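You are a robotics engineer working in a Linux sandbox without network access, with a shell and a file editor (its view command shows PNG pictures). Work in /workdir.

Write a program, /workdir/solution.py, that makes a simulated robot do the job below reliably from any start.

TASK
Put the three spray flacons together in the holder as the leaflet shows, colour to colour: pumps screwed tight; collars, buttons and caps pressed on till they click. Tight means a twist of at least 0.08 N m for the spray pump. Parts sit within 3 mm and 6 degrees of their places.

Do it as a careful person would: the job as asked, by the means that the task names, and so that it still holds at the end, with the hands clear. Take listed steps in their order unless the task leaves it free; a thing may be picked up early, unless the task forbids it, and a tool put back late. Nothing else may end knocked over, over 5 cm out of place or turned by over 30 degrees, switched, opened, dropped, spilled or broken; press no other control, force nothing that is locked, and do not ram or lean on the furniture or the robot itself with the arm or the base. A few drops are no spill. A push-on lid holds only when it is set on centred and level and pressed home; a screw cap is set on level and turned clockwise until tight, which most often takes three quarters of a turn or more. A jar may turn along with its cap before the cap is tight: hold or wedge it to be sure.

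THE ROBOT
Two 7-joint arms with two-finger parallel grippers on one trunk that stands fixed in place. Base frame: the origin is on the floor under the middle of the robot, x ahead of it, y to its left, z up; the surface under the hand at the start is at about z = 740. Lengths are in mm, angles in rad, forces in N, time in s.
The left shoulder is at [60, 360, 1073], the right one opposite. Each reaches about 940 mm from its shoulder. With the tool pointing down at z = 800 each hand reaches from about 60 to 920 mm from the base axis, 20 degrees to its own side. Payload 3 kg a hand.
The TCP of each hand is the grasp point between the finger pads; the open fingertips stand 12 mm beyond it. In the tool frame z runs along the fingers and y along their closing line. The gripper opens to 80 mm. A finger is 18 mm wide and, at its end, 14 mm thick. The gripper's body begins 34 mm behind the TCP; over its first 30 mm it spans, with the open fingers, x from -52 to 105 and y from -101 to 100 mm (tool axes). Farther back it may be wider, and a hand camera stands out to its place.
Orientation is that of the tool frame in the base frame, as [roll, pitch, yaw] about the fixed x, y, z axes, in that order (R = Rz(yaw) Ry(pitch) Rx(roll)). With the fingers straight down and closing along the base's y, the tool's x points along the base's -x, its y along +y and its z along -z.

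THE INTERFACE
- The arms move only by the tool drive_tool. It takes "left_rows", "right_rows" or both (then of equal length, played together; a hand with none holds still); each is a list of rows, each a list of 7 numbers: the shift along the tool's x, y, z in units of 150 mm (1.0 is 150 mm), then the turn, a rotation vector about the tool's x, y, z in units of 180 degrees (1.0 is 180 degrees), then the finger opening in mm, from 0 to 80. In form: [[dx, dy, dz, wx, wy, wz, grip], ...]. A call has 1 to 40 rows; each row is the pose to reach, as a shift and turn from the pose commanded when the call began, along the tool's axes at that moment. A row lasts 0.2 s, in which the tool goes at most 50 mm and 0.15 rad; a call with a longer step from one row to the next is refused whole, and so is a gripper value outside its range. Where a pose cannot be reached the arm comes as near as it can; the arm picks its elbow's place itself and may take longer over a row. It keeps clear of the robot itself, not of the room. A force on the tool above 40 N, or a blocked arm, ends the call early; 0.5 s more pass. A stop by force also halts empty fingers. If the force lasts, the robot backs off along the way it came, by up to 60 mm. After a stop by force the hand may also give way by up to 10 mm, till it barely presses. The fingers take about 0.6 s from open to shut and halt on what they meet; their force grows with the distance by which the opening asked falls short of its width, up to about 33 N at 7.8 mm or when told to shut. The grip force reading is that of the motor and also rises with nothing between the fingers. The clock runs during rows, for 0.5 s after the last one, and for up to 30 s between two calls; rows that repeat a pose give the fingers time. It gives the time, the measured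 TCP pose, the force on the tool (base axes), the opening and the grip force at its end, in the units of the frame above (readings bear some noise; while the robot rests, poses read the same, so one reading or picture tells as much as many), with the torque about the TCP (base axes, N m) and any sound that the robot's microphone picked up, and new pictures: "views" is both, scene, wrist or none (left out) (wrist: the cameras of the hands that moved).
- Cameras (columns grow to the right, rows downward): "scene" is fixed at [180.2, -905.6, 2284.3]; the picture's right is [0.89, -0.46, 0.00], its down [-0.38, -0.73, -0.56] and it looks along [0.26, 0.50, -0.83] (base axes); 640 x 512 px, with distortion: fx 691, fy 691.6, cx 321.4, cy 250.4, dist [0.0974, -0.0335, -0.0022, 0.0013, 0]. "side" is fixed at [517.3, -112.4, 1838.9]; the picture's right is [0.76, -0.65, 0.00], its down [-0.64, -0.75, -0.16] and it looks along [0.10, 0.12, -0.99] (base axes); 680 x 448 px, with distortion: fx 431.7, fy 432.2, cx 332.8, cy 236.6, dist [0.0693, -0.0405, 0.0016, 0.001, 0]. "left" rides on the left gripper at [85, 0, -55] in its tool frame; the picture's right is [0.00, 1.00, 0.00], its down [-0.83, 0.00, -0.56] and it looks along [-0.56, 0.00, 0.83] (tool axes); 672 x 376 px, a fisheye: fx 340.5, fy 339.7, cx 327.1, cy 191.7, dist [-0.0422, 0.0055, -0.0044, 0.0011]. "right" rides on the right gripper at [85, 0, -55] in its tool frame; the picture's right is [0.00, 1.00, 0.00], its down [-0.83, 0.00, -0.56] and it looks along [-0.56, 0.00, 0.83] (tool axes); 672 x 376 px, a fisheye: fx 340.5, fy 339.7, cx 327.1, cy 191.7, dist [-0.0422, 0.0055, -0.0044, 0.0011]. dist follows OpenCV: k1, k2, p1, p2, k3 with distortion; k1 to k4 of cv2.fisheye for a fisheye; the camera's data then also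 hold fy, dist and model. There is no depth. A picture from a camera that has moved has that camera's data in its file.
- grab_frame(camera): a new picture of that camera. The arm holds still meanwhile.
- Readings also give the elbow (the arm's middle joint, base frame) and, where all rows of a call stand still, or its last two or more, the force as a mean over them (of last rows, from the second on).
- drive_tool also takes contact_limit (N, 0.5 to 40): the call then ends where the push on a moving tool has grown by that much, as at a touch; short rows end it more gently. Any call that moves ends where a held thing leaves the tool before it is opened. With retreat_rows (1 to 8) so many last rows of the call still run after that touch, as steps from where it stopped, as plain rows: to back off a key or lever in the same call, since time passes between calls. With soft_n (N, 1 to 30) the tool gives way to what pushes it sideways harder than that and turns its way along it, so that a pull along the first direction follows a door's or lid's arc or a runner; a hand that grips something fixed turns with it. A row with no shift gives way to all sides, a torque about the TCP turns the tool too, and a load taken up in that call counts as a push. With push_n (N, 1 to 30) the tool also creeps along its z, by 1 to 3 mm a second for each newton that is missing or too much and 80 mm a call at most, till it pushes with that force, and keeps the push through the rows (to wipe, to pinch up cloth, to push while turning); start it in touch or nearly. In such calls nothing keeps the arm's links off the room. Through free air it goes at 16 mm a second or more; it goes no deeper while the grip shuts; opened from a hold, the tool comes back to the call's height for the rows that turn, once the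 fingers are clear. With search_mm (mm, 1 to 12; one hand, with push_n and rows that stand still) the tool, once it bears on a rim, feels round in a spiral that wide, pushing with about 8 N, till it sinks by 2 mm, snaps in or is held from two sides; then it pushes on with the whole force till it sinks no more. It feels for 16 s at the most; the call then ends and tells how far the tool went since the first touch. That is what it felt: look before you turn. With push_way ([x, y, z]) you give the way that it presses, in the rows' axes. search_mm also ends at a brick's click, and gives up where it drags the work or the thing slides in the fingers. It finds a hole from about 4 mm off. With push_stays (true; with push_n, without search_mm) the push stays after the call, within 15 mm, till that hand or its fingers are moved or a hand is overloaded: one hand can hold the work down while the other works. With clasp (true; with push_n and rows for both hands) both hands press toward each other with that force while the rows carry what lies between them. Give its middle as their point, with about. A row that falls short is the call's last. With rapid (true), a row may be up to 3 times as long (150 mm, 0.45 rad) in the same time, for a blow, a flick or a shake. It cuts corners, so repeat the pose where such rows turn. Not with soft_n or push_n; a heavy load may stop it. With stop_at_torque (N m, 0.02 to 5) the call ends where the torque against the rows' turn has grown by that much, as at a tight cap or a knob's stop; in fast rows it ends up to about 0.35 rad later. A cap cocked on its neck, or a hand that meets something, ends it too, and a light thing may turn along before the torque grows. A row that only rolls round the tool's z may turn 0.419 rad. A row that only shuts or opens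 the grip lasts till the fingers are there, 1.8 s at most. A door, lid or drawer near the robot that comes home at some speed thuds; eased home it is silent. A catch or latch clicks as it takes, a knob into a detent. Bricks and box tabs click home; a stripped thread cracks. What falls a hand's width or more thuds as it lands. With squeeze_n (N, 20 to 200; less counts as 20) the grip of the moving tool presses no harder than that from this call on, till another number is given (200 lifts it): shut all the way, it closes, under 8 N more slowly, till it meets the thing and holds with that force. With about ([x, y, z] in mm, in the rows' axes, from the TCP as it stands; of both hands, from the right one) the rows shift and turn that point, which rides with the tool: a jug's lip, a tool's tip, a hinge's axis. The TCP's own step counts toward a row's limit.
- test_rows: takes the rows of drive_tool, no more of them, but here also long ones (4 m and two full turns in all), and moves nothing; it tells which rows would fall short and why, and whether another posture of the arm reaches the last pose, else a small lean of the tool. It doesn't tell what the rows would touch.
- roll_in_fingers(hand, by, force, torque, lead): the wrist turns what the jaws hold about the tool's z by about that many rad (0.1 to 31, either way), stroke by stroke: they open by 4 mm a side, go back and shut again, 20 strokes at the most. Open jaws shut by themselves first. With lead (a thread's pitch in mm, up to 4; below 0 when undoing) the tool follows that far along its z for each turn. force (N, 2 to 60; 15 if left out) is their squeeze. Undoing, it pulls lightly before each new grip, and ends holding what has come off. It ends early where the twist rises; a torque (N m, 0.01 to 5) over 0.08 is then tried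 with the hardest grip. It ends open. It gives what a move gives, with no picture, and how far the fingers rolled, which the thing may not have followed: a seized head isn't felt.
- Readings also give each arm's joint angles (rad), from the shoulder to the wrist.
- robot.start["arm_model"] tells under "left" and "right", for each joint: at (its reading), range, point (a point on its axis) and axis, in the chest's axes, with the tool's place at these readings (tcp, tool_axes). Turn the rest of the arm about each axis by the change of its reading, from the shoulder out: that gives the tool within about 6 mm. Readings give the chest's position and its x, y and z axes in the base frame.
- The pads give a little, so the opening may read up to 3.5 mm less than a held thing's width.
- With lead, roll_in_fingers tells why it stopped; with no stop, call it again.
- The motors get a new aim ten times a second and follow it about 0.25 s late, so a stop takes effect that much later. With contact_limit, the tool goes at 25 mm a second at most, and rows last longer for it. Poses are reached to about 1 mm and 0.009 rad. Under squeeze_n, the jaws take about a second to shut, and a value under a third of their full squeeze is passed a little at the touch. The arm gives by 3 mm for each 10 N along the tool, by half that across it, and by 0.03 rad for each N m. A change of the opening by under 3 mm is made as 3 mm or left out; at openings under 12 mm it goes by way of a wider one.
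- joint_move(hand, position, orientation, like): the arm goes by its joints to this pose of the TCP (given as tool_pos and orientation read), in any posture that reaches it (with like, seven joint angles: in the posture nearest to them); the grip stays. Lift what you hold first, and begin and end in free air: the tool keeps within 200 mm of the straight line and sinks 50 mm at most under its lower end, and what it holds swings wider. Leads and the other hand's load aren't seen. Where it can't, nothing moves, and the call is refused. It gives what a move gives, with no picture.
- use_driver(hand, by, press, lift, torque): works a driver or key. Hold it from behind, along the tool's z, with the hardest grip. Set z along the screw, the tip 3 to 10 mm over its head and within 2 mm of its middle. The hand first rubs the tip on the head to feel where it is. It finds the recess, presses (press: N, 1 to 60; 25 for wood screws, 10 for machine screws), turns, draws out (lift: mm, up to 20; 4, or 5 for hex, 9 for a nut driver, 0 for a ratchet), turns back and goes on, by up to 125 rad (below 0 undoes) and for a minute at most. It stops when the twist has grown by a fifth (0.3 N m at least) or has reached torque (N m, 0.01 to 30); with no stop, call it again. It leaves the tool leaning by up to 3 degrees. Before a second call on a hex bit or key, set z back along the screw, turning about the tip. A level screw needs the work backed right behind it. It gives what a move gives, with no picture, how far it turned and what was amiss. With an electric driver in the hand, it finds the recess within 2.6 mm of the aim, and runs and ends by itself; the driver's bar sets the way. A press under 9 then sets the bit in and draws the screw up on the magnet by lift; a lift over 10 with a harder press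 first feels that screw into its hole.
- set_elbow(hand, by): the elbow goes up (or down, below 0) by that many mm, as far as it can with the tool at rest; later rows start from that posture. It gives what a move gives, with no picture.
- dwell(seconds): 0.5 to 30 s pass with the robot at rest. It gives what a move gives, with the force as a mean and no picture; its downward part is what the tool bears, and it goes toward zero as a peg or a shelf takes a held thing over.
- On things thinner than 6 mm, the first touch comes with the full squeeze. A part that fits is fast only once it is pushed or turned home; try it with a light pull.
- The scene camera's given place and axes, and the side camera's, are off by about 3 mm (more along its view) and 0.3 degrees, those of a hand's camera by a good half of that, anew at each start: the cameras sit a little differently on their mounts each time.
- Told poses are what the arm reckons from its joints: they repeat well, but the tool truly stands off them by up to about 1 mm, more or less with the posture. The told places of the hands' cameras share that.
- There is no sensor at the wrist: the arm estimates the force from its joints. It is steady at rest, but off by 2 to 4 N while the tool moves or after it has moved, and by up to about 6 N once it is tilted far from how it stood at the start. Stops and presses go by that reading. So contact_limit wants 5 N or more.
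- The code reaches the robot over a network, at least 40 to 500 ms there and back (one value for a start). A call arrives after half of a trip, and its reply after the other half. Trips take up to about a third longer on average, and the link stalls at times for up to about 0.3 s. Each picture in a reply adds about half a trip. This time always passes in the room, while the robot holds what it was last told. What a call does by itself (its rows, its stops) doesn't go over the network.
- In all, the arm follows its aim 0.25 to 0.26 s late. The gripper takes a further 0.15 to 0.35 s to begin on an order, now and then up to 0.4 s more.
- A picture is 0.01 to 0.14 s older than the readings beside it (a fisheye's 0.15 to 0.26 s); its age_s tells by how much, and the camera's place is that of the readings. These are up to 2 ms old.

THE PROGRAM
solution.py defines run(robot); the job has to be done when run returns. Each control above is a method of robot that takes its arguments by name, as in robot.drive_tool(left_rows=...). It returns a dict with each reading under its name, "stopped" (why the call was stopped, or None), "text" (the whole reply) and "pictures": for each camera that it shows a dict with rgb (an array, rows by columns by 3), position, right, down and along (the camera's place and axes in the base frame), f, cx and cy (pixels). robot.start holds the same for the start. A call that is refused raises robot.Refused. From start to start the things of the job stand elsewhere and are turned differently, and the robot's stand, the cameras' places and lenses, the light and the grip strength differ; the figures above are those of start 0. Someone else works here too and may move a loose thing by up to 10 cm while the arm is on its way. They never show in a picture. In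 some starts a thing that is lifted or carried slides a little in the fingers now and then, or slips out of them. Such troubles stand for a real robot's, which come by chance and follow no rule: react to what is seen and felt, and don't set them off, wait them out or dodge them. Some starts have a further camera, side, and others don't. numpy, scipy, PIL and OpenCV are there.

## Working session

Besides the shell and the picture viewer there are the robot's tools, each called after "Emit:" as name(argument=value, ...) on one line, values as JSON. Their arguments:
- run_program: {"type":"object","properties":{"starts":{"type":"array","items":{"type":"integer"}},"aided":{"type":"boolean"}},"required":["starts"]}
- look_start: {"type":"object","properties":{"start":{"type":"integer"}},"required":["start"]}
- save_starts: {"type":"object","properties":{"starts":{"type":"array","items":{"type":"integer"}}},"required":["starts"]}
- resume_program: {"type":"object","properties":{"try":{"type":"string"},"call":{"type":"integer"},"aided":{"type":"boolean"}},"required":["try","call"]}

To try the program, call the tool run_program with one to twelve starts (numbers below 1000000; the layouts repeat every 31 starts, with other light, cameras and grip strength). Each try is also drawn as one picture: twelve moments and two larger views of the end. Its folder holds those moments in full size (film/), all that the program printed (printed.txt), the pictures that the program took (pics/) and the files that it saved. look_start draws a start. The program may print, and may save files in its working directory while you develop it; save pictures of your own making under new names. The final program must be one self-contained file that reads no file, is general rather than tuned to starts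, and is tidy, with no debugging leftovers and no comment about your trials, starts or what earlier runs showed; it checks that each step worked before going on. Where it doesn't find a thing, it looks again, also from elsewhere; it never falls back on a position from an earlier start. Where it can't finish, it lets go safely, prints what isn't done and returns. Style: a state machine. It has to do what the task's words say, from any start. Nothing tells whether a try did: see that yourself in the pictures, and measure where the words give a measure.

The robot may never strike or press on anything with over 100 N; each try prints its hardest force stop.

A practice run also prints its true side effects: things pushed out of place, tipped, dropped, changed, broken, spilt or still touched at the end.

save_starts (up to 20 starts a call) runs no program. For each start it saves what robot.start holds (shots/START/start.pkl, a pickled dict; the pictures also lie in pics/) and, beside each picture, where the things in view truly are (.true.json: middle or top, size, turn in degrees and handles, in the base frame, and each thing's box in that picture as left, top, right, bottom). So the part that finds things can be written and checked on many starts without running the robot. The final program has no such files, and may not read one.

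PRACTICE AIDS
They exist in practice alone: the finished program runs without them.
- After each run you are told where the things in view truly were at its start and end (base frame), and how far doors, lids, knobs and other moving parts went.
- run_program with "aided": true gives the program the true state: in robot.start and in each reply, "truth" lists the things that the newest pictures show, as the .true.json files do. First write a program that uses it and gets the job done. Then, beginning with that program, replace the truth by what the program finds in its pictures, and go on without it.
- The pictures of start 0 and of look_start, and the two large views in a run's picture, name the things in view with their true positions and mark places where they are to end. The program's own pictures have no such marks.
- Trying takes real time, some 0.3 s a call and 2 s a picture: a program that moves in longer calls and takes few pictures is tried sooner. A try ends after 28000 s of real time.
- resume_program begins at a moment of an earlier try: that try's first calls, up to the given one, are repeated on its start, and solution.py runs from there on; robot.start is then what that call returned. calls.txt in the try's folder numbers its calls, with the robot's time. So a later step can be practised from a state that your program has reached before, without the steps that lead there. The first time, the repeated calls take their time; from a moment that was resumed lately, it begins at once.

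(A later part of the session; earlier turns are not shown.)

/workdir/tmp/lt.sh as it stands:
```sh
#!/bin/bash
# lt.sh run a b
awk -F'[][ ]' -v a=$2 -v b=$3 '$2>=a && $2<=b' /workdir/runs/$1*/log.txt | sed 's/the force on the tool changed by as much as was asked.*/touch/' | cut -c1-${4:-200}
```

Emit:
run_program(starts=[10,15,18,23,24,25,26,27,29,30], aided=true)

```text
start 10: the program ran to its end; ended at 1177 s after 557 calls; force stops 0; side effects: none; picture: runs/024_start10/film.png
truly, at the start (base frame, mm): flacon holder middle [763.0, 46.0, 753.0], turned 52.0 degrees; red flacon middle [662.0, 350.0, 783.0], turned 124.0 degrees; green flacon middle [706.0, 423.0, 783.0], turned 124.0 degrees; blue flacon middle [638.0, 482.0, 783.0], turned -30.0 degrees; spray pump middle [814.0, 463.0, 790.0], turned -89.0 degrees; gold collar middle [655.0, -130.0, 754.0], turned 12.0 degrees; black push button middle [662.0, -220.0, 753.0], turned -95.0 degrees; red flacon cap middle [687.0, -359.0, 761.0], turned 157.0 degrees; spray pump middle [816.0, 393.0, 790.0], turned -89.0 degrees; gold collar middle [734.0, -253.0, 754.0], turned -66.0 degrees; black push button middle [568.0, -158.0, 753.0], turned 146.0 degrees; green flacon cap middle [579.0, -295.0, 761.0], turned -129.0 degrees; spray pump middle [817.0, 323.0, 790.0], turned -89.0 degrees; gold collar middle [579.0, -231.0, 754.0], turned -98.0 degrees; black push button middle [797.0, -275.0, 753.0], turned -29.0 degrees; blue flacon cap middle [797.0, -158.0, 761.0], turned 78.0 degrees
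truly, at the end (base frame, mm): flacon holder middle [764.0, 46.0, 753.0], turned 52.0 degrees; red flacon middle [714.0, -9.0, 783.0], turned 52.0 degrees; green flacon middle [760.0, 50.0, 783.0], turned 52.0 degrees; blue flacon middle [807.0, 108.0, 783.0], turned -128.0 degrees; spray pump middle [807.0, 108.0, 795.0], turned -128.0 degrees; gold collar middle [760.0, 50.0, 818.0], turned -40.0 degrees; black push button middle [760.0, 50.0, 836.0], turned 63.0 degrees; red flacon cap middle [714.0, -9.0, 829.0], turned -53.0 degrees; spray pump middle [760.0, 50.0, 795.0], turned 163.0 degrees; gold collar middle [714.0, -9.0, 818.0], turned -18.0 degrees; black push button middle [807.0, 108.0, 836.0], turned 3.0 degrees; green flacon cap middle [760.0, 50.0, 829.0], turned -5.0 degrees; spray pump middle [714.0, -9.0, 795.0], turned 145.0 degrees; gold collar middle [807.0, 108.0, 818.0], turned -108.0 degrees; black push button middle [714.0, -9.0, 836.0], turned 38.0 degrees; blue flacon cap middle [807.0, 108.0, 829.0], turned 82.0 degrees
TROUBLE set_down 464: the right hand was stopped (stopped in row 10 (right hand): the held thing left the tool; the commanded pose is now the measured one).
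All three flacons are put together.

start 15: the program ran to its end; ended at 1044 s after 495 calls; force stops 0; side effects: none; picture: runs/024_start15/film.png
truly, at the start (base frame, mm): flacon holder middle [760.0, 33.0, 753.0], turned -161.0 degrees; red flacon middle [626.0, 420.0, 783.0], turned -114.0 degrees; green flacon middle [716.0, 436.0, 783.0], turned 18.0 degrees; blue flacon middle [724.0, 343.0, 783.0], turned -122.0 degrees; spray pump middle [810.0, 408.0, 790.0], turned -86.0 degrees; gold collar middle [787.0, -401.0, 754.0], turned -119.0 degrees; black push button middle [736.0, -350.0, 753.0], turned -118.0 degrees; red flacon cap middle [858.0, -375.0, 755.0], turned -101.0 degrees; spray pump middle [815.0, 338.0, 790.0], turned -86.0 degrees; gold collar middle [687.0, -252.0, 754.0], turned -147.0 degrees; black push button middle [693.0, -126.0, 747.0], turned 115.0 degrees; green flacon cap middle [788.0, -289.0, 761.0], turned 163.0 degrees; spray pump middle [820.0, 268.0, 790.0], turned -86.0 degrees; gold collar middle [640.0, -218.0, 754.0], turned 68.0 degrees; black push button middle [666.0, -300.0, 753.0], turned 29.0 degrees; blue flacon cap middle [572.0, -281.0, 761.0], turned 65.0 degrees
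truly, at the end (base frame, mm): flacon holder middle [761.0, 33.0, 753.0], turned -161.0 degrees; red flacon middle [833.0, 54.0, 783.0], turned 19.0 degrees; green flacon middle [762.0, 29.0, 783.0], turned -162.0 degrees; blue flacon middle [692.0, 4.0, 783.0], turned -161.0 degrees; spray pump middle [833.0, 54.0, 795.0], turned -23.0 degrees; gold collar middle [692.0, 4.0, 818.0], turned -85.0 degrees; black push button middle [692.0, 4.0, 836.0], turned -101.0 degrees; red flacon cap middle [833.0, 54.0, 829.0], turned -116.0 degrees; spray pump middle [762.0, 29.0, 795.0], turned -114.0 degrees; gold collar middle [762.0, 29.0, 818.0], turned 123.0 degrees; black push button middle [762.0, 29.0, 836.0], turned 28.0 degrees; green flacon cap middle [762.0, 29.0, 829.0], turned -34.0 degrees; spray pump middle [692.0, 4.0, 795.0], turned 144.0 degrees; gold collar middle [833.0, 54.0, 818.0], turned 98.0 degrees; black push button middle [833.0, 54.0, 836.0], turned -177.0 degrees; blue flacon cap middle [692.0, 4.0, 829.0], turned -81.0 degrees
TROUBLE pick 367: the black button is not between the fingers.
All three flacons are put together.

start 18: the program ran to its end; ended at 1123 s after 537 calls; force stops 0; side effects: none; picture: runs/024_start18/film.png
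truly, at the start (base frame, mm): flacon holder middle [682.0, 10.0, 753.0], turned 39.0 degrees; red flacon middle [739.0, 250.0, 783.0], turned 73.0 degrees; green flacon middle [680.0, 308.0, 783.0], turned 25.0 degrees; blue flacon middle [636.0, 210.0, 783.0], turned 94.0 degrees; spray pump middle [803.0, 370.0, 790.0], turned -92.0 degrees; gold collar middle [710.0, -459.0, 754.0], turned -105.0 degrees; black push button middle [613.0, -305.0, 753.0], turned 115.0 degrees; red flacon cap middle [803.0, -427.0, 761.0], turned -64.0 degrees; spray pump middle [801.0, 300.0, 790.0], turned -92.0 degrees; gold collar middle [768.0, -183.0, 748.0], turned 80.0 degrees; black push button middle [691.0, -425.0, 753.0], turned 99.0 degrees; green flacon cap middle [638.0, -175.0, 755.0], turned -114.0 degrees; spray pump middle [799.0, 230.0, 790.0], turned -92.0 degrees; gold collar middle [643.0, -385.0, 754.0], turned -47.0 degrees; black push button middle [856.0, -289.0, 747.0], turned -112.0 degrees; blue flacon cap middle [794.0, -250.0, 761.0], turned -73.0 degrees
truly, at the end (base frame, mm): flacon holder middle [684.0, 11.0, 753.0], turned 38.0 degrees; red flacon middle [622.0, -32.0, 783.0], turned 39.0 degrees; green flacon middle [682.0, 14.0, 783.0], turned -142.0 degrees; blue flacon middle [740.0, 61.0, 783.0], turned 38.0 degrees; spray pump middle [622.0, -32.0, 795.0], turned 106.0 degrees; red flacon cap middle [622.0, -32.0, 829.0], turned -63.0 degrees; spray pump middle [682.0, 14.0, 795.0], turned 125.0 degrees; gold collar middle [623.0, -32.0, 819.0], turned 32.0 degrees; green flacon cap middle [682.0, 14.0, 829.0], turned -81.0 degrees; spray pump middle [740.0, 61.0, 795.0], turned 122.0 degrees; black push button middle [622.0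, -32.0, 836.0], turned 32.0 degrees; blue flacon cap middle [740.0, 61.0, 829.0], turned 132.0 degrees
TROUBLE approach 250: the gold collar is not where it was.
TROUBLE aim 372: the right hand was stopped (stopped in row 10 (right hand): the held thing left the tool; the commanded pose is now the measured one).
All three flacons are put together.

start 23: the program ran to its end; ended at 1031 s after 488 calls; force stops 0; side effects: none; picture: runs/024_start23/film.png
truly, at the start (base frame, mm): flacon holder middle [756.0, 55.0, 753.0], turned -21.0 degrees; red flacon middle [646.0, 200.0, 783.0], turned 37.0 degrees; green flacon middle [683.0, 360.0, 783.0], turned -90.0 degrees; blue flacon middle [621.0, 383.0, 783.0], turned -17.0 degrees; spray pump middle [798.0, 355.0, 790.0], turned -90.0 degrees; gold collar middle [591.0, -265.0, 754.0], turned 84.0 degrees; black push button middle [638.0, -219.0, 753.0], turned 108.0 degrees; red flacon cap middle [823.0, -343.0, 761.0], turned -106.0 degrees; spray pump middle [798.0, 285.0, 790.0], turned -90.0 degrees; gold collar middle [698.0, -215.0, 754.0], turned 50.0 degrees; black push button middle [636.0, -367.0, 753.0], turned 144.0 degrees; green flacon cap middle [791.0, -269.0, 761.0], turned -31.0 degrees; spray pump middle [797.0, 215.0, 790.0], turned -90.0 degrees; gold collar middle [620.0, -178.0, 748.0], turned -10.0 degrees; black push button middle [695.0, -468.0, 747.0], turned -139.0 degrees; blue flacon cap middle [838.0, -168.0, 754.0], turned 98.0 degrees
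truly, at the end (base frame, mm): flacon holder middle [756.0, 55.0, 753.0], turned -21.0 degrees; red flacon middle [689.0, 87.0, 783.0], turned 159.0 degrees; green flacon middle [758.0, 60.0, 783.0], turned -21.0 degrees; blue flacon middle [828.0, 33.0, 783.0], turned 159.0 degrees; spray pump middle [689.0, 87.0, 795.0], turned -112.0 degrees; gold collar middle [828.0, 33.0, 818.0], turned 50.0 degrees; black push button middle [758.0, 60.0, 836.0], turned 26.0 degrees; red flacon cap middle [689.0, 87.0, 829.0], turned 143.0 degrees; spray pump middle [758.0, 60.0, 795.0], turned -115.0 degrees; gold collar middle [689.0, 87.0, 818.0], turned 118.0 degrees; black push button middle [828.0, 33.0, 836.0], turned -27.0 degrees; green flacon cap middle [758.0, 60.0, 829.0], turned -95.0 degrees; spray pump middle [828.0, 33.0, 795.0], turned -5.0 degrees; gold collar middle [758.0, 60.0, 818.0], turned 56.0 degrees; black push button middle [689.0, 87.0, 836.0], turned -67.0 degrees; blue flacon cap middle [828.0, 33.0, 829.0], turned -81.0 degrees
All three flacons are put together.

start 24: the program ran to its end; ended at 1146 s after 552 calls; force stops 0; side effects: none; picture: runs/024_start24/film.png
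truly, at the start (base frame, mm): flacon holder middle [716.0, 136.0, 753.0], turned 43.0 degrees; red flacon middle [601.0, 440.0, 783.0], turned 161.0 degrees; green flacon middle [595.0, 310.0, 783.0], turned 30.0 degrees; blue flacon middle [711.0, 369.0, 783.0], turned -104.0 degrees; spray pump middle [775.0, 474.0, 790.0], turned -90.0 degrees; gold collar middle [657.0, -97.0, 754.0], turned -49.0 degrees; black push button middle [640.0, -254.0, 753.0], turned -37.0 degrees; red flacon cap middle [602.0, -104.0, 761.0], turned -132.0 degrees; spray pump middle [775.0, 404.0, 790.0], turned -90.0 degrees; gold collar middle [689.0, -237.0, 754.0], turned 8.0 degrees; black push button middle [574.0, -298.0, 753.0], turned 112.0 degrees; green flacon cap middle [572.0, -233.0, 761.0], turned 59.0 degrees; spray pump middle [775.0, 334.0, 790.0], turned -90.0 degrees; gold collar middle [811.0, -34.0, 748.0], turned 37.0 degrees; black push button middle [776.0, -117.0, 753.0], turned 158.0 degrees; blue flacon cap middle [721.0, -118.0, 761.0], turned -96.0 degrees
truly, at the end (base frame, mm): flacon holder middle [717.0, 137.0, 753.0], turned 43.0 degrees; red flacon middle [659.0, 89.0, 783.0], turned 43.0 degrees; green flacon middle [714.0, 140.0, 783.0], turned -137.0 degrees; blue flacon middle [769.0, 191.0, 783.0], turned -137.0 degrees; spray pump middle [714.0, 140.0, 795.0], turned 147.0 degrees; gold collar middle [769.0, 191.0, 818.0], turned -18.0 degrees; black push button middle [714.0, 140.0, 836.0], turned -116.0 degrees; red flacon cap middle [659.0, 89.0, 829.0], turned -40.0 degrees; spray pump middle [659.0, 89.0, 795.0], turned 145.0 degrees; gold collar middle [714.0, 140.0, 818.0], turned -81.0 degrees; black push button middle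 [769.0, 191.0, 836.0], turned 33.0 degrees; green flacon cap middle [714.0, 140.0, 829.0], turned -91.0 degrees; spray pump middle [769.0, 191.0, 795.0], turned 148.0 degrees; gold collar middle [659.0, 89.0, 818.0], turned -34.0 degrees; black push button middle [659.0, 89.0, 836.0], turned -157.0 degrees; blue flacon cap middle [769.0, 191.0, 829.0], turned -153.0 degrees
TROUBLE aim 272: the right hand was stopped (stopped in row 8 (right hand): the held thing left the tool; the commanded pose is now the measured one).
TROUBLE pick 326: the gold collar is not between the fingers.
All three flacons are put together.

start 25: the program ran to its end; ended at 1184 s after 481 calls; force stops 0; side effects: none; picture: runs/024_start25/film.png
truly, at the start (base frame, mm): flacon holder middle [686.0, 37.0, 753.0], turned 130.0 degrees; red flacon middle [616.0, 364.0, 783.0], turned 75.0 degrees; green flacon middle [733.0, 241.0, 783.0], turned 152.0 degrees; blue flacon middle [742.0, 328.0, 783.0], turned -76.0 degrees; spray pump middle [806.0, 391.0, 790.0], turned -88.0 degrees; gold collar middle [857.0, -132.0, 748.0], turned -145.0 degrees; black push button middle [536.0, -170.0, 746.0], turned 78.0 degrees; red flacon cap middle [711.0, -322.0, 761.0], turned 122.0 degrees; spray pump middle [808.0, 321.0, 790.0], turned -88.0 degrees; gold collar middle [598.0, -306.0, 754.0], turned -6.0 degrees; black push button middle [546.0, -338.0, 747.0], turned 65.0 degrees; green flacon cap middle [683.0, -452.0, 755.0], turned -68.0 degrees; spray pump middle [810.0, 251.0, 790.0], turned -88.0 degrees; gold collar middle [766.0, -235.0, 754.0], turned -124.0 degrees; black push button middle [581.0, -264.0, 753.0], turned 121.0 degrees; blue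 flacon cap middle [817.0, -183.0, 761.0], turned 160.0 degrees
truly, at the end (base frame, mm): flacon holder middle [686.0, 37.0, 753.0], turned 129.0 degrees; red flacon middle [731.0, -25.0, 783.0], turned 129.0 degrees; green flacon middle [683.0, 34.0, 783.0], turned 129.0 degrees; blue flacon middle [635.0, 91.0, 783.0], turned -51.0 degrees; spray pump middle [731.0, -25.0, 795.0], turned -125.0 degrees; gold collar middle [635.0, 91.0, 818.0], turned -19.0 degrees; black push button middle [635.0, 91.0, 836.0], turned 55.0 degrees; red flacon cap middle [731.0, -25.0, 829.0], turned -79.0 degrees; spray pump middle [683.0, 34.0, 795.0], turned 133.0 degrees; gold collar middle [731.0, -25.0, 818.0], turned 89.0 degrees; black push button middle [731.0, -25.0, 836.0], turned 164.0 degrees; green flacon cap middle [683.0, 34.0, 829.0], turned -141.0 degrees; spray pump middle [635.0, 91.0, 795.0], turned 151.0 degrees; gold collar middle [683.0, 34.0, 818.0], turned 5.0 degrees; black push button middle [683.0, 34.0, 836.0], turned -154.0 degrees; blue flacon cap middle [635.0, 91.0, 829.0], turned 37.0 degrees
All three flacons are put together.

start 26: the program ran to its end; ended at 1260 s after 534 calls; force stops 0; side effects: none; picture: runs/024_start26/film.png
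truly, at the start (base frame, mm): flacon holder middle [722.0, -39.0, 753.0], turned -152.0 degrees; red flacon middle [691.0, 325.0, 783.0], turned -171.0 degrees; green flacon middle [625.0, 207.0, 783.0], turned 39.0 degrees; blue flacon middle [731.0, 189.0, 783.0], turned 9.0 degrees; spray pump middle [806.0, 303.0, 790.0], turned -96.0 degrees; gold collar middle [710.0, -303.0, 754.0], turned -8.0 degrees; black push button middle [674.0, -374.0, 753.0], turned -120.0 degrees; red flacon cap middle [661.0, -322.0, 761.0], turned -138.0 degrees; spray pump middle [799.0, 233.0, 790.0], turned -96.0 degrees; gold collar middle [568.0, -273.0, 754.0], turned -167.0 degrees; black push button middle [599.0, -351.0, 753.0], turned -93.0 degrees; green flacon cap middle [576.0, -446.0, 761.0], turned -81.0 degrees; spray pump middle [792.0, 163.0, 790.0], turned -96.0 degrees; gold collar middle [718.0, -514.0, 748.0], turned 108.0 degrees; black push button middle [861.0, -329.0, 747.0], turned -105.0 degrees; blue flacon cap middle [858.0, -367.0, 755.0], turned 80.0 degrees
truly, at the end (base frame, mm): flacon holder middle [723.0, -38.0, 753.0], turned -153.0 degrees; red flacon middle [793.0, -8.0, 783.0], turned 27.0 degrees; green flacon middle [726.0, -43.0, 783.0], turned -153.0 degrees; blue flacon middle [659.0, -77.0, 783.0], turned -153.0 degrees; spray pump middle [659.0, -77.0, 795.0], turned 124.0 degrees; gold collar middle [726.0, -43.0, 818.0], turned 6.0 degrees; black push button middle [726.0, -43.0, 836.0], turned -62.0 degrees; red flacon cap middle [793.0, -8.0, 829.0], turned -78.0 degrees; spray pump middle [726.0, -43.0, 795.0], turned -112.0 degrees; gold collar middle [793.0, -8.0, 818.0], turned 101.0 degrees; black push button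 middle [793.0, -8.0, 836.0], turned 172.0 degrees; green flacon cap middle [726.0, -43.0, 829.0], turned -47.0 degrees; spray pump middle [793.0, -8.0, 795.0], turned -22.0 degrees; gold collar middle [659.0, -77.0, 818.0], turned 78.0 degrees; black push button middle [659.0, -77.0, 836.0], turned -92.0 degrees; blue flacon cap middle [659.0, -77.0, 829.0], turned -48.0 degrees
TROUBLE approach 266: the gold collar is not where it was.
All three flacons are put together.

start 27: the program ran to its end; ended at 1112 s after 509 calls; force stops 0; side effects: none; picture: runs/024_start27/film.png
truly, at the start (base frame, mm): flacon holder middle [794.0, 34.0, 753.0], turned 95.0 degrees; red flacon middle [674.0, 254.0, 783.0], turned -17.0 degrees; green flacon middle [748.0, 365.0, 783.0], turned -106.0 degrees; blue flacon middle [663.0, 369.0, 783.0], turned 169.0 degrees; spray pump middle [811.0, 420.0, 790.0], turned -89.0 degrees; gold collar middle [596.0, -141.0, 748.0], turned 11.0 degrees; black push button middle [857.0, -138.0, 747.0], turned -78.0 degrees; red flacon cap middle [586.0, -265.0, 761.0], turned -28.0 degrees; spray pump middle [812.0, 350.0, 790.0], turned -89.0 degrees; gold collar middle [689.0, -414.0, 754.0], turned -52.0 degrees; black push button middle [690.0, -198.0, 753.0], turned -161.0 degrees; green flacon cap middle [797.0, -320.0, 761.0], turned 150.0 degrees; spray pump middle [813.0, 280.0, 790.0], turned -89.0 degrees; gold collar middle [567.0, -408.0, 754.0], turned 92.0 degrees; black push button middle [816.0, -145.0, 747.0], turned 137.0 degrees; blue flacon cap middle [623.0, -261.0, 761.0], turned 174.0 degrees
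truly, at the end (base frame, mm): flacon holder middle [795.0, 34.0, 753.0], turned 95.0 degrees; red flacon middle [796.0, -41.0, 783.0], turned -85.0 degrees; green flacon middle [790.0, 33.0, 783.0], turned -86.0 degrees; blue flacon middle [784.0, 109.0, 783.0], turned 95.0 degrees; spray pump middle [796.0, -41.0, 795.0], turned -43.0 degrees; gold collar middle [790.0, 33.0, 818.0], turned 78.0 degrees; black push button middle [784.0, 109.0, 836.0], turned -134.0 degrees; red flacon cap middle [796.0, -41.0, 829.0], turned -15.0 degrees; spray pump middle [790.0, 33.0, 795.0], turned -118.0 degrees; gold collar middle [784.0, 109.0, 818.0], turned -142.0 degrees; black push button middle [796.0, -41.0, 836.0], turned 112.0 degrees; green flacon cap middle [790.0, 33.0, 829.0], turned 172.0 degrees; spray pump middle [784.0, 109.0, 795.0], turned 142.0 degrees; black push button middle [790.0, 33.0, 836.0], turned 112.0 degrees; blue flacon cap middle [784.0, 109.0, 829.0], turned 65.0 degrees
All three flacons are put together.

start 29: the program ran to its end; ended at 1086 s after 493 calls; force stops 0; side effects: none; picture: runs/024_start29/film.png
truly, at the start (base frame, mm): flacon holder middle [740.0, 42.0, 753.0], turned -82.0 degrees; red flacon middle [744.0, 385.0, 783.0], turned 129.0 degrees; green flacon middle [704.0, 327.0, 783.0], turned -9.0 degrees; blue flacon middle [673.0, 397.0, 783.0], turned 43.0 degrees; spray pump middle [820.0, 446.0, 790.0], turned -93.0 degrees; gold collar middle [644.0, -323.0, 754.0], turned 170.0 degrees; black push button middle [670.0, -127.0, 747.0], turned -22.0 degrees; red flacon cap middle [861.0, -144.0, 755.0], turned 65.0 degrees; spray pump middle [816.0, 376.0, 790.0], turned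 -93.0 degrees; gold collar middle [626.0, -418.0, 754.0], turned -155.0 degrees; black push button middle [532.0, -205.0, 746.0], turned -89.0 degrees; green flacon cap middle [799.0, -133.0, 755.0], turned -176.0 degrees; spray pump middle [812.0, 306.0, 790.0], turned -93.0 degrees; gold collar middle [600.0, -379.0, 754.0], turned 111.0 degrees; black push button middle [639.0, -201.0, 753.0], turned 139.0 degrees; blue flacon cap middle [653.0, -377.0, 761.0], turned -52.0 degrees
truly, at the end (base frame, mm): flacon holder middle [740.0, 42.0, 753.0], turned -83.0 degrees; red flacon middle [736.0, 117.0, 783.0], turned 97.0 degrees; green flacon middle [746.0, 43.0, 783.0], turned -83.0 degrees; blue flacon middle [755.0, -32.0, 783.0], turned 97.0 degrees; spray pump middle [736.0, 117.0, 795.0], turned -177.0 degrees; gold collar middle [736.0, 117.0, 818.0], turned 88.0 degrees; black push button middle [746.0, 43.0, 836.0], turned -90.0 degrees; red flacon cap middle [736.0, 117.0, 829.0], turned 54.0 degrees; spray pump middle [746.0, 43.0, 795.0], turned -178.0 degrees; gold collar middle [746.0, 43.0, 818.0], turned 156.0 degrees; black push button middle [736.0, 117.0, 836.0], turned 50.0 degrees; green flacon cap middle [746.0, 43.0, 829.0], turned 78.0 degrees; spray pump middle [755.0, -32.0, 795.0], turned -116.0 degrees; gold collar middle [755.0, -32.0, 818.0], turned -107.0 degrees; black push button middle [755.0, -32.0, 836.0], turned -169.0 degrees; blue flacon cap middle [755.0, -32.0, 829.0], turned -97.0 degrees
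All three flacons are put together.

start 30: the program ran to its end; ended at 1184 s after 533 calls; force stops 0; side effects: none; picture: runs/024_start30/film.png
truly, at the start (base frame, mm): flacon holder middle [759.0, 76.0, 753.0], turned 19.0 degrees; red flacon middle [757.0, 379.0, 783.0], turned 60.0 degrees; green flacon middle [636.0, 271.0, 783.0], turned -91.0 degrees; blue flacon middle [629.0, 370.0, 783.0], turned -6.0 degrees; spray pump middle [816.0, 397.0, 790.0], turned -91.0 degrees; gold collar middle [684.0, -324.0, 754.0], turned 82.0 degrees; black push button middle [620.0, -383.0, 753.0], turned 66.0 degrees; red flacon cap middle [631.0, -281.0, 761.0], turned -156.0 degrees; spray pump middle [815.0, 327.0, 790.0], turned -91.0 degrees; gold collar middle [689.0, -384.0, 754.0], turned 137.0 degrees; black push button middle [753.0, -219.0, 753.0], turned 63.0 degrees; green flacon cap middle [872.0, -218.0, 754.0], turned 59.0 degrees; spray pump middle [813.0, 257.0, 790.0], turned -91.0 degrees; gold collar middle [768.0, -294.0, 754.0], turned 79.0 degrees; black push button middle [547.0, -353.0, 747.0], turned -87.0 degrees; blue flacon cap middle [823.0, -324.0, 761.0], turned 132.0 degrees
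truly, at the end (base frame, mm): flacon holder middle [760.0, 76.0, 753.0], turned 19.0 degrees; red flacon middle [688.0, 56.0, 783.0], turned 18.0 degrees; green flacon middle [759.0, 80.0, 783.0], turned 18.0 degrees; blue flacon middle [830.0, 104.0, 783.0], turned -161.0 degrees; spray pump middle [688.0, 56.0, 795.0], turned 140.0 degrees; gold collar middle [830.0, 104.0, 818.0], turned -116.0 degrees; black push button middle [759.0, 80.0, 836.0], turned 11.0 degrees; red flacon cap middle [688.0, 56.0, 829.0], turned -56.0 degrees; spray pump middle [759.0, 80.0, 795.0], turned 113.0 degrees; gold collar middle [759.0, 80.0, 818.0], turned 83.0 degrees; black push button middle [688.0, 56.0, 836.0], turned 83.0 degrees; green flacon cap middle [759.0, 80.0, 829.0], turned -72.0 degrees; spray pump middle [830.0, 104.0, 795.0], turned -85.0 degrees; gold collar middle [688.0, 56.0, 818.0], turned 98.0 degrees; black push button middle [830.0, 104.0, 836.0], turned 103.0 degrees; blue flacon cap middle [830.0, 104.0, 829.0], turned 80.0 degrees
All three flacons are put together.
```

```bash
cd /workdir && cat tmp/js.txt | wc -l && grep '!\|Error\|NUDGE\|~' tmp/js.txt | cut -c1-260; echo; for r in runs/024_*; do echo $r snaps $(grep -c "HEARD.*snap" $r/log.txt) push_home $(grep -c PUSH_HOME $r/log.txt) check $(grep -c "] CHECK" $r/log.txt) tighten $(grep -c "] TIGHTEN" $r/log.txt) mount $(grep -c "] MOUNT" $r/log.txt) search $(grep -c "search" $r/log.txt) bench $(grep -c "] SET_DOWN" $r/log.txt) nudge $(grep -c "] NUDGE" $r/log.txt) other: $(grep -o "HEARD.*" $r/log.txt | grep -v snap | sort | uniq -c | tr '\n' ' ') $(tail -1 $r/log.txt); done
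```

```text
31
21 flL2 flL1 flL0 puL1 (l90,24) puL1 (l180,0) puL1 (l180,0) coL2 coR1 caR1~ coR5 buR5> buL1 buR1 buR1 caR9> caL3 caL5 caR3 32s
27 flL3 flL1 flL0 puL2 (r90,18) puL1 (l90,12) puL1 (l180,0) coR1 coL1 coR3 buR1 buR1 buNUDGE18 !!![('black button', array([ 866., -122.,  747.]), array([ 0.,  0., 10.]))] 22s

runs/024_start10 snaps 9 push_home 0 check 4 tighten 3 mount 16 search 1 bench 3 nudge 0 other: 1 HEARD thud [557 1177] cpu 100 module <run_path>
runs/024_start15 snaps 9 push_home 0 check 3 tighten 3 mount 15 search 0 bench 0 nudge 0 other: [495 1044] cpu 91 module <run_path>
runs/024_start18 snaps 8 push_home 0 check 4 tighten 3 mount 15 search 4 bench 1 nudge 0 other: 1 HEARD pop 1 HEARD thud [537 1123] cpu 97 module <run_path>
runs/024_start23 snaps 9 push_home 0 check 3 tighten 3 mount 15 search 0 bench 2 nudge 0 other: [488 1031] cpu 91 module <run_path>
runs/024_start24 snaps 9 push_home 1 check 4 tighten 3 mount 15 search 2 bench 1 nudge 0 other: 1 HEARD thud [552 1146] cpu 109 module <run_path>
runs/024_start25 snaps 9 push_home 0 check 3 tighten 3 mount 15 search 1 bench 1 nudge 0 other: [481 1184] cpu 87 module <run_path>
runs/024_start26 snaps 9 push_home 0 check 3 tighten 3 mount 15 search 1 bench 2 nudge 0 other: [534 1260] cpu 91 module <run_path>
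runs/024_start27 snaps 8 push_home 0 check 4 tighten 3 mount 15 search 1 bench 1 nudge 0 other: [509 1112] cpu 78 module <run_path>
runs/024_start29 snaps 9 push_home 0 check 3 tighten 3 mount 15 search 1 bench 2 nudge 0 other: [493 1086] cpu 95 module <run_path>
runs/024_start30 snaps 9 push_home 0 check 3 tighten 3 mount 15 search 0 bench 4 nudge 0 other: [533 1184] cpu 110 module <run_path>
```

```bash
cd /workdir && grep -n "is home\|TROUBLE" runs/024_start18/log.txt | cut -c1-120
```

```text
38:[47 87] The blue flacon is home in the blue pocket.
59:[75 136] The green flacon is home in the green pocket.
80:[101 180] The red flacon is home in the red pocket.
120:[147 291] The white pump is home in the blue pocket.
160:[194 400] The white pump is home in the green pocket.
202:[243 519] The white pump is home in the red pocket.
206:[250 534] TROUBLE approach 250: the gold collar is not where it was.
226:[292 615] The gold collar is home in the blue pocket.
244:[313 655] The gold collar is home in the green pocket.
265:[339 717] The gold collar is home in the red pocket.
282:[360 760] The black button is home in the blue pocket.
292:[372 786] TROUBLE aim 372: the right hand was stopped (stopped in row 10 (right hand): the held thing left the tool;
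312:[414 862] The black button is home in the green pocket.
329:[437 907] The black button is home in the red pocket.
348:[463 959] The blue cap is home in the blue pocket.
367:[493 1030] The green cap is home in the green pocket.
395:[534 1116] The red cap is home in the red pocket.
```

```bash
cd /workdir/tmp && sh lt.sh 024_start18 244 362 190; grep -n "pop" ../runs/024_start18/log.txt | cut -c1-200
```

```text
[250 534]   seen None moved  
[250 534] TROUBLE approach 250: the gold collar is not where it was.
[250 534] RECOVER blue  j3 0.0
[251 536] SURVEY blue  j3 0.0
[270 565]   update 6s missing [] holder [683.7   8.5 740.2] 38 0.65
[270 565]   plan right (709.4 -457.4 762.5 | 90 12) -> (742.2 60.4 826.2 | 38 12) w24 cost 1.0  0.9s
[270 565] APPROACH blue gold collar j3 0.4
[275 582]   seen gold collar [ 710.1 -459.9  754.5] ax[0. 0. 1.] sc0.81 ce0.41 moved [0.6 0.5 0. ]  ERR[ 0.1 -0.9  0.5] tilt0
[275 582]   plan right (710.0 -456.9 762.5 | 92 12) -> (742.2 60.4 826.2 | 38 12) w24 cost 1.0  1.5s
[275 582] PICK blue gold collar j3 0.1
[278 589]     r 8 contac=7.0 -> [ 709.9 -456.9  762.4] F [-1.6  1.   0.3] Mz 0.12 w 33.1  
[279 590]     r 1 squeez=200.0 -> [ 709.9 -456.9  762.4] F [-1.4  1.1  0.3] Mz 0.12 w 22.8  
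[281 593] AIM blue gold collar j3 0.1
[285 600]   holder [684.4   9.8 740.7] 38.0 sc0.73 moved [0.7 1.3 0.5]  ERR[ 0.4 -0.2  0.7] tilt0
[285 600]   in hand gold collar [4.5 0.  6.4] ax[-0.21 -0.   -0.98] sc0.95 ce0.41 shift [-0.1  0.  -0.7] turn [ 0. -0. -0.]
[285 600]   placing (742.4 61.7 825.7 | 38 12) goal [740.   59.8 818.5] base-pocket [-0.5 -0.1]
[285 600] MOUNT blue gold collar j3 -0.1
[287 604]     r 7 contac=7.0 -> [742.2  61.6 843.2] F [-0.3  1.2  0.3] Mz -0.01 w 22.8  
[288 607]     r 10 contac=7.0 -> [742.6  61.6 828.9] F [-0.8 -1.1  0.2] Mz 0.19 w 22.8  
[289 608]     r 3 push_n=7.0 -> [743.1  62.  827.6] F [-2.7 -3.   7.7] Mz 0.16 w 22.8  
[290 611]     r 10 push_n=28 soft_n=3 -> [742.6  62.1 826.3] F [-1.3 -1.5 27.7] Mz 0.04 w 22.8  HEARD snap
[292 615] The gold collar is home in the blue pocket.
[292 615]   plan right (734.9 -392.4 760.7 | 0 0) -> (681.4 13.8 825.1 | 38 0) w24 cost 0.6  1.1s
[292 615] APPROACH green gold collar j3 -0.1
[297 623]   seen gold collar [ 735.5 -391.4  754.2] ax[0. 0. 1.] sc0.81 ce0.39 moved [ 0.6  1.  -0.1]  ERR[ 0.5 -0.4  0.2] tilt0
[297 623]   plan right (735.5 -391.4 760.6 | 0 0) -> (681.4 13.8 825.1 | 38 0) w24 cost 0.6  1.5s
[297 623] PICK green gold collar j3 -0.3
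[300 631]     r 8 contac=7.0 -> [ 735.5 -392.1  761.1] F [-0.5 -0.2 -1.5] Mz 0.2 w 33.1  
[301 632]     r 1 squeez=200.0 -> [ 735.5 -392.1  760.1] F [-1.2 -0.1 -1.4] Mz 0.25 w 23.5  
[302 634] AIM green gold collar j3 -0.3
[306 640]   holder [684.6   9.5 741. ] 37.8 sc0.80 moved [ 0.1 -0.3  0.4]  ERR[ 0.6 -0.5  1. ] tilt0
[306 640]   in hand gold collar [0.1 0.  4.9] ax[ 0.03 -0.   -1.  ] sc0.94 ce0.39 shift [ 0.1  0.  -1. ] turn [ 0.  -1.3 -0. ]
[306 640]   placing (681.2 13.5 823.7 | 37 -2) goal [681.   13.3 818.8] base-pocket [-0.5 -0.1]
[306 640] MOUNT green gold collar j3 -0.1
[308 645]     r 7 contac=7.0 -> [681.1  13.2 840.8] F [-2.8 -0.7 -0.3] Mz 0.08 w 23.5  
[309 647]     r 10 contac=7.0 -> [681.2  13.5 827.1] F [-0.6 -0.4 -0.7] Mz 0.13 w 23.5  
[310 649]     r 3 push_n=7.0 -> [681.7  14.1 824.8] F [-2.   0.   5.9] Mz 0.05 w 23.5  
[311 651]     r 10 push_n=28 soft_n=3 -> [682.5  14.6 823. ] F [-3.3 -1.5 28.8] Mz 0.07 w 23.5  HEARD snap
[312 653]     r 1  -> [683.2  14.6 823.8] F [ 0.3  1.  -2.4] Mz 0.05 w 33.4  HEARD pop
[313 655] The gold collar is home in the green pocket.
[313 655]   plan right (767.5 -185.0 754.5 | 103 0) -> (622.3 -32.6 825.4 | 53 0) w24 cost 0.6  2.1s
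[313 655] APPROACH red gold collar j3 -0.1
[318 664]   seen gold collar [ 768.1 -184.1  748.6] ax[0. 0. 1.] sc0.85 ce0.35 moved [0.6 0.9 0.5]  ERR[ 0.1 -1.1  0.6] tilt0
[318 664]   plan right (768.1 -184.1 755.0 | 101 0) -> (622.3 -32.6 825.4 | 53 0) w24 cost 0.6  1.8s
[318 664] PICK red gold collar j3 0.1
[321 672]     r 8 contac=7.0 -> [ 767.8 -184.   754.9] F [-2.2  0.1  0.3] Mz 0.12 w 32.6  
[322 673]     r 1 squeez=200.0 -> [ 767.8 -184.   754.9] F [-2.1  0.3  0.3] Mz 0.13 w 22.8  
[323 675] AIM red gold collar j3 0.1
[327 681]   holder [685.1   9.3 740.6] 37.8 sc0.75 moved [ 0.5 -0.2 -0.4]  ERR[ 1.1 -0.7  0.6] tilt0
[327 681]   in hand gold collar [ 0.2 -0.   5.8] ax[ 0.01  0.   -1.  ] sc0.85 ce0.35 shift [ 0.  -0.  -0.5] turn [ 0.  -0.7  0. ]
[327 681]   placing (622.5 -32.8 824.2 | 53 -1) goal [622.3 -33.  818.4] base-pocket [-0.4 -0.3]
[327 681] MOUNT red gold collar j3 -0.0
[329 685]     r 7 contac=7.0 -> [622.4 -32.7 840.8] F [-1.8 -0.4 -0.8] Mz 0.2 w 22.8  
[330 687]     r 10 contac=7.0 -> [622.9 -32.2 836.9] F [-0.2 -0.6 -0.9] Mz 0.06 w 22.8 STOP  touch
[331 689]     r 3 push_n=7.0 -> [622.3 -32.4 830. ] F [-0.2  0.3  0.2] Mz -0.01 w 22.8  
[332 706]     r 10 push_n=28 search=3 -> [621.6 -32.9 825.9] F [ 2.1 -1.1  7.2] Mz -0.05 w 22.8  
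[334 710] CHECK red gold collar j3 -0.0
[339 717]   holder [684.5   9.2 741. ] 37.9 sc0.69 moved [-0.6 -0.1  0.4]  ERR[ 0.5 -0.8  1. ] tilt0
[339 717]   seen gold collar [621.7 -33.1 820.1] ax[0. 0. 1.] sc0.87 ce0.55 moved [0.2 0.  0.1]  ERR[-0.3 -1.1  1.1] tilt0
[339 717]   HEIGHT 1.14
[339 717] The gold collar is home in the red pocket.
[339 717]   plan right (613.1 -306.0 762.3 | -2 -12) -> (740.6 59.2 846.4 | 173 -12) w13 cost 1.0  1.9s
[339 717] APPROACH blue black button j3 -0.1
[343 725]   seen black button [ 613.  -305.3  753.5] ax[0. 0. 1.] sc0.96 ce0.51 moved [-0.1  0.7  0.7]  ERR[ 0.  -0.3  0.5] tilt0
[343 725]   plan right (613.0 -305.3 763.0 | -3 -12) -> (740.6 59.2 846.4 | 173 -12) w13 cost 1.0  1.8s
[343 725] PICK blue black button j3 -0.2
[346 733]     r 8 contac=7.0 -> [ 613.2 -305.1  763.5] F [-2.   0.1 -1.1] Mz 0.05 w 21.4  
[347 734]     r 1 squeez=200.0 -> [ 613.2 -305.   763.5] F [-1.5  0.3 -1.6] Mz -0.07 w 12.0  
[348 736] AIM blue black button j3 -0.2
[353 746]   holder [685.2   9.7 740.3] 37.9 sc0.78 moved [ 0.7  0.4 -0.7]  ERR[ 1.2 -0.3  0.3] tilt0
[353 746]   in hand black button [-1.8 -0.   9.4] ax[ 0.19  0.   -0.98] sc0.99 ce0.51 shift [ 0.1 -0.  -0.4] turn [0.  0.7 0. ]
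[353 746]   placing (741.7 59.7 845.9 | 173 -11) goal [741.8  59.7 836.4] base-pocket [0.5 0. ]
[353 746] MOUNT blue black button j3 0.3
[355 750]     r 6 contac=7.0 -> [742.1  60.1 853.8] F [-0.9  1.4 -1.2] Mz 0.27 w 12.0  
[356 752]     r 7 contac=7.0 -> [741.7  59.6 848. ] F [-0.6  0.  -0.9] Mz 0.1 w 12.0  
[357 754]     r 3 push_n=7.0 -> [741.9  60.1 846.7] F [-2.8 -1.7  6.3] Mz 0.01 w 12.0  HEARD snap
[358 756]     r 10 push_n=13 soft_n=3 -> [741.6  59.8 846.6] F [-0.8 -0.7 14.4] Mz 0.14 w 12.0  
[360 760] The black button is home in the blue pocket.
[360 760]   plan right (690.8 -426.4 761.0 | 2 0) -> (682.1 13.6 844.4 | 38 0) w13 cost 0.6  1.4s
[360 760] APPROACH green black button j3 0.3
243:[312 653]     r 1  -> [683.2  14.6 823.8] F [ 0.3  1.  -2.4] Mz 0.05 w 33.4  HEARD pop
```

```bash
cd /workdir/tmp && sed -n 309,315p ../runs/024_start18/calls.txt | cut -c1-400; grep -l "HEARD.*pop" ../runs/*/log.txt; for r in ../runs/02[0-4]_*; do n=$(grep -c "HEARD.*snap" $r/log.txt); h=$(grep -c "collar is home\|button is home\|cap is home" $r/log.txt); [ $n != $h ] && echo $r snaps $n homes $h; done; grep -n "] CHECK\|HEIGHT" ../runs/024_start27/log.txt | tail -4
```

```text
309 647.4 s drive_tool
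310 648.6 s drive_tool
311 651.2 s drive_tool
312 653.4 s drive_tool
313 655.3 s drive_tool
314 658.7 s drive_tool
315 662.2 s drive_tool
../runs/023_start11/log.txt
../runs/023_start6/log.txt
../runs/024_start18/log.txt
../runs/021_start12 snaps homes
../runs/022_start4 snaps 8 homes 9
../runs/023_start19 snaps 8 homes 9
../runs/023_start20 snaps 8 homes 9
../runs/023_start5 snaps 5 homes 6
../runs/024_start18 snaps 8 homes 9
../runs/024_start27 snaps 8 homes 9
199:[243 549]   HEIGHT 5.59
217:[264 607]   HEIGHT -0.95
236:[289 672] CHECK red gold collar j3 0.5
239:[295 683]   HEIGHT 1.09grep: ../runs/021_start12/log.txt: No such file or directory
grep: ../runs/021_start12/log.txt: No such file or directory
```

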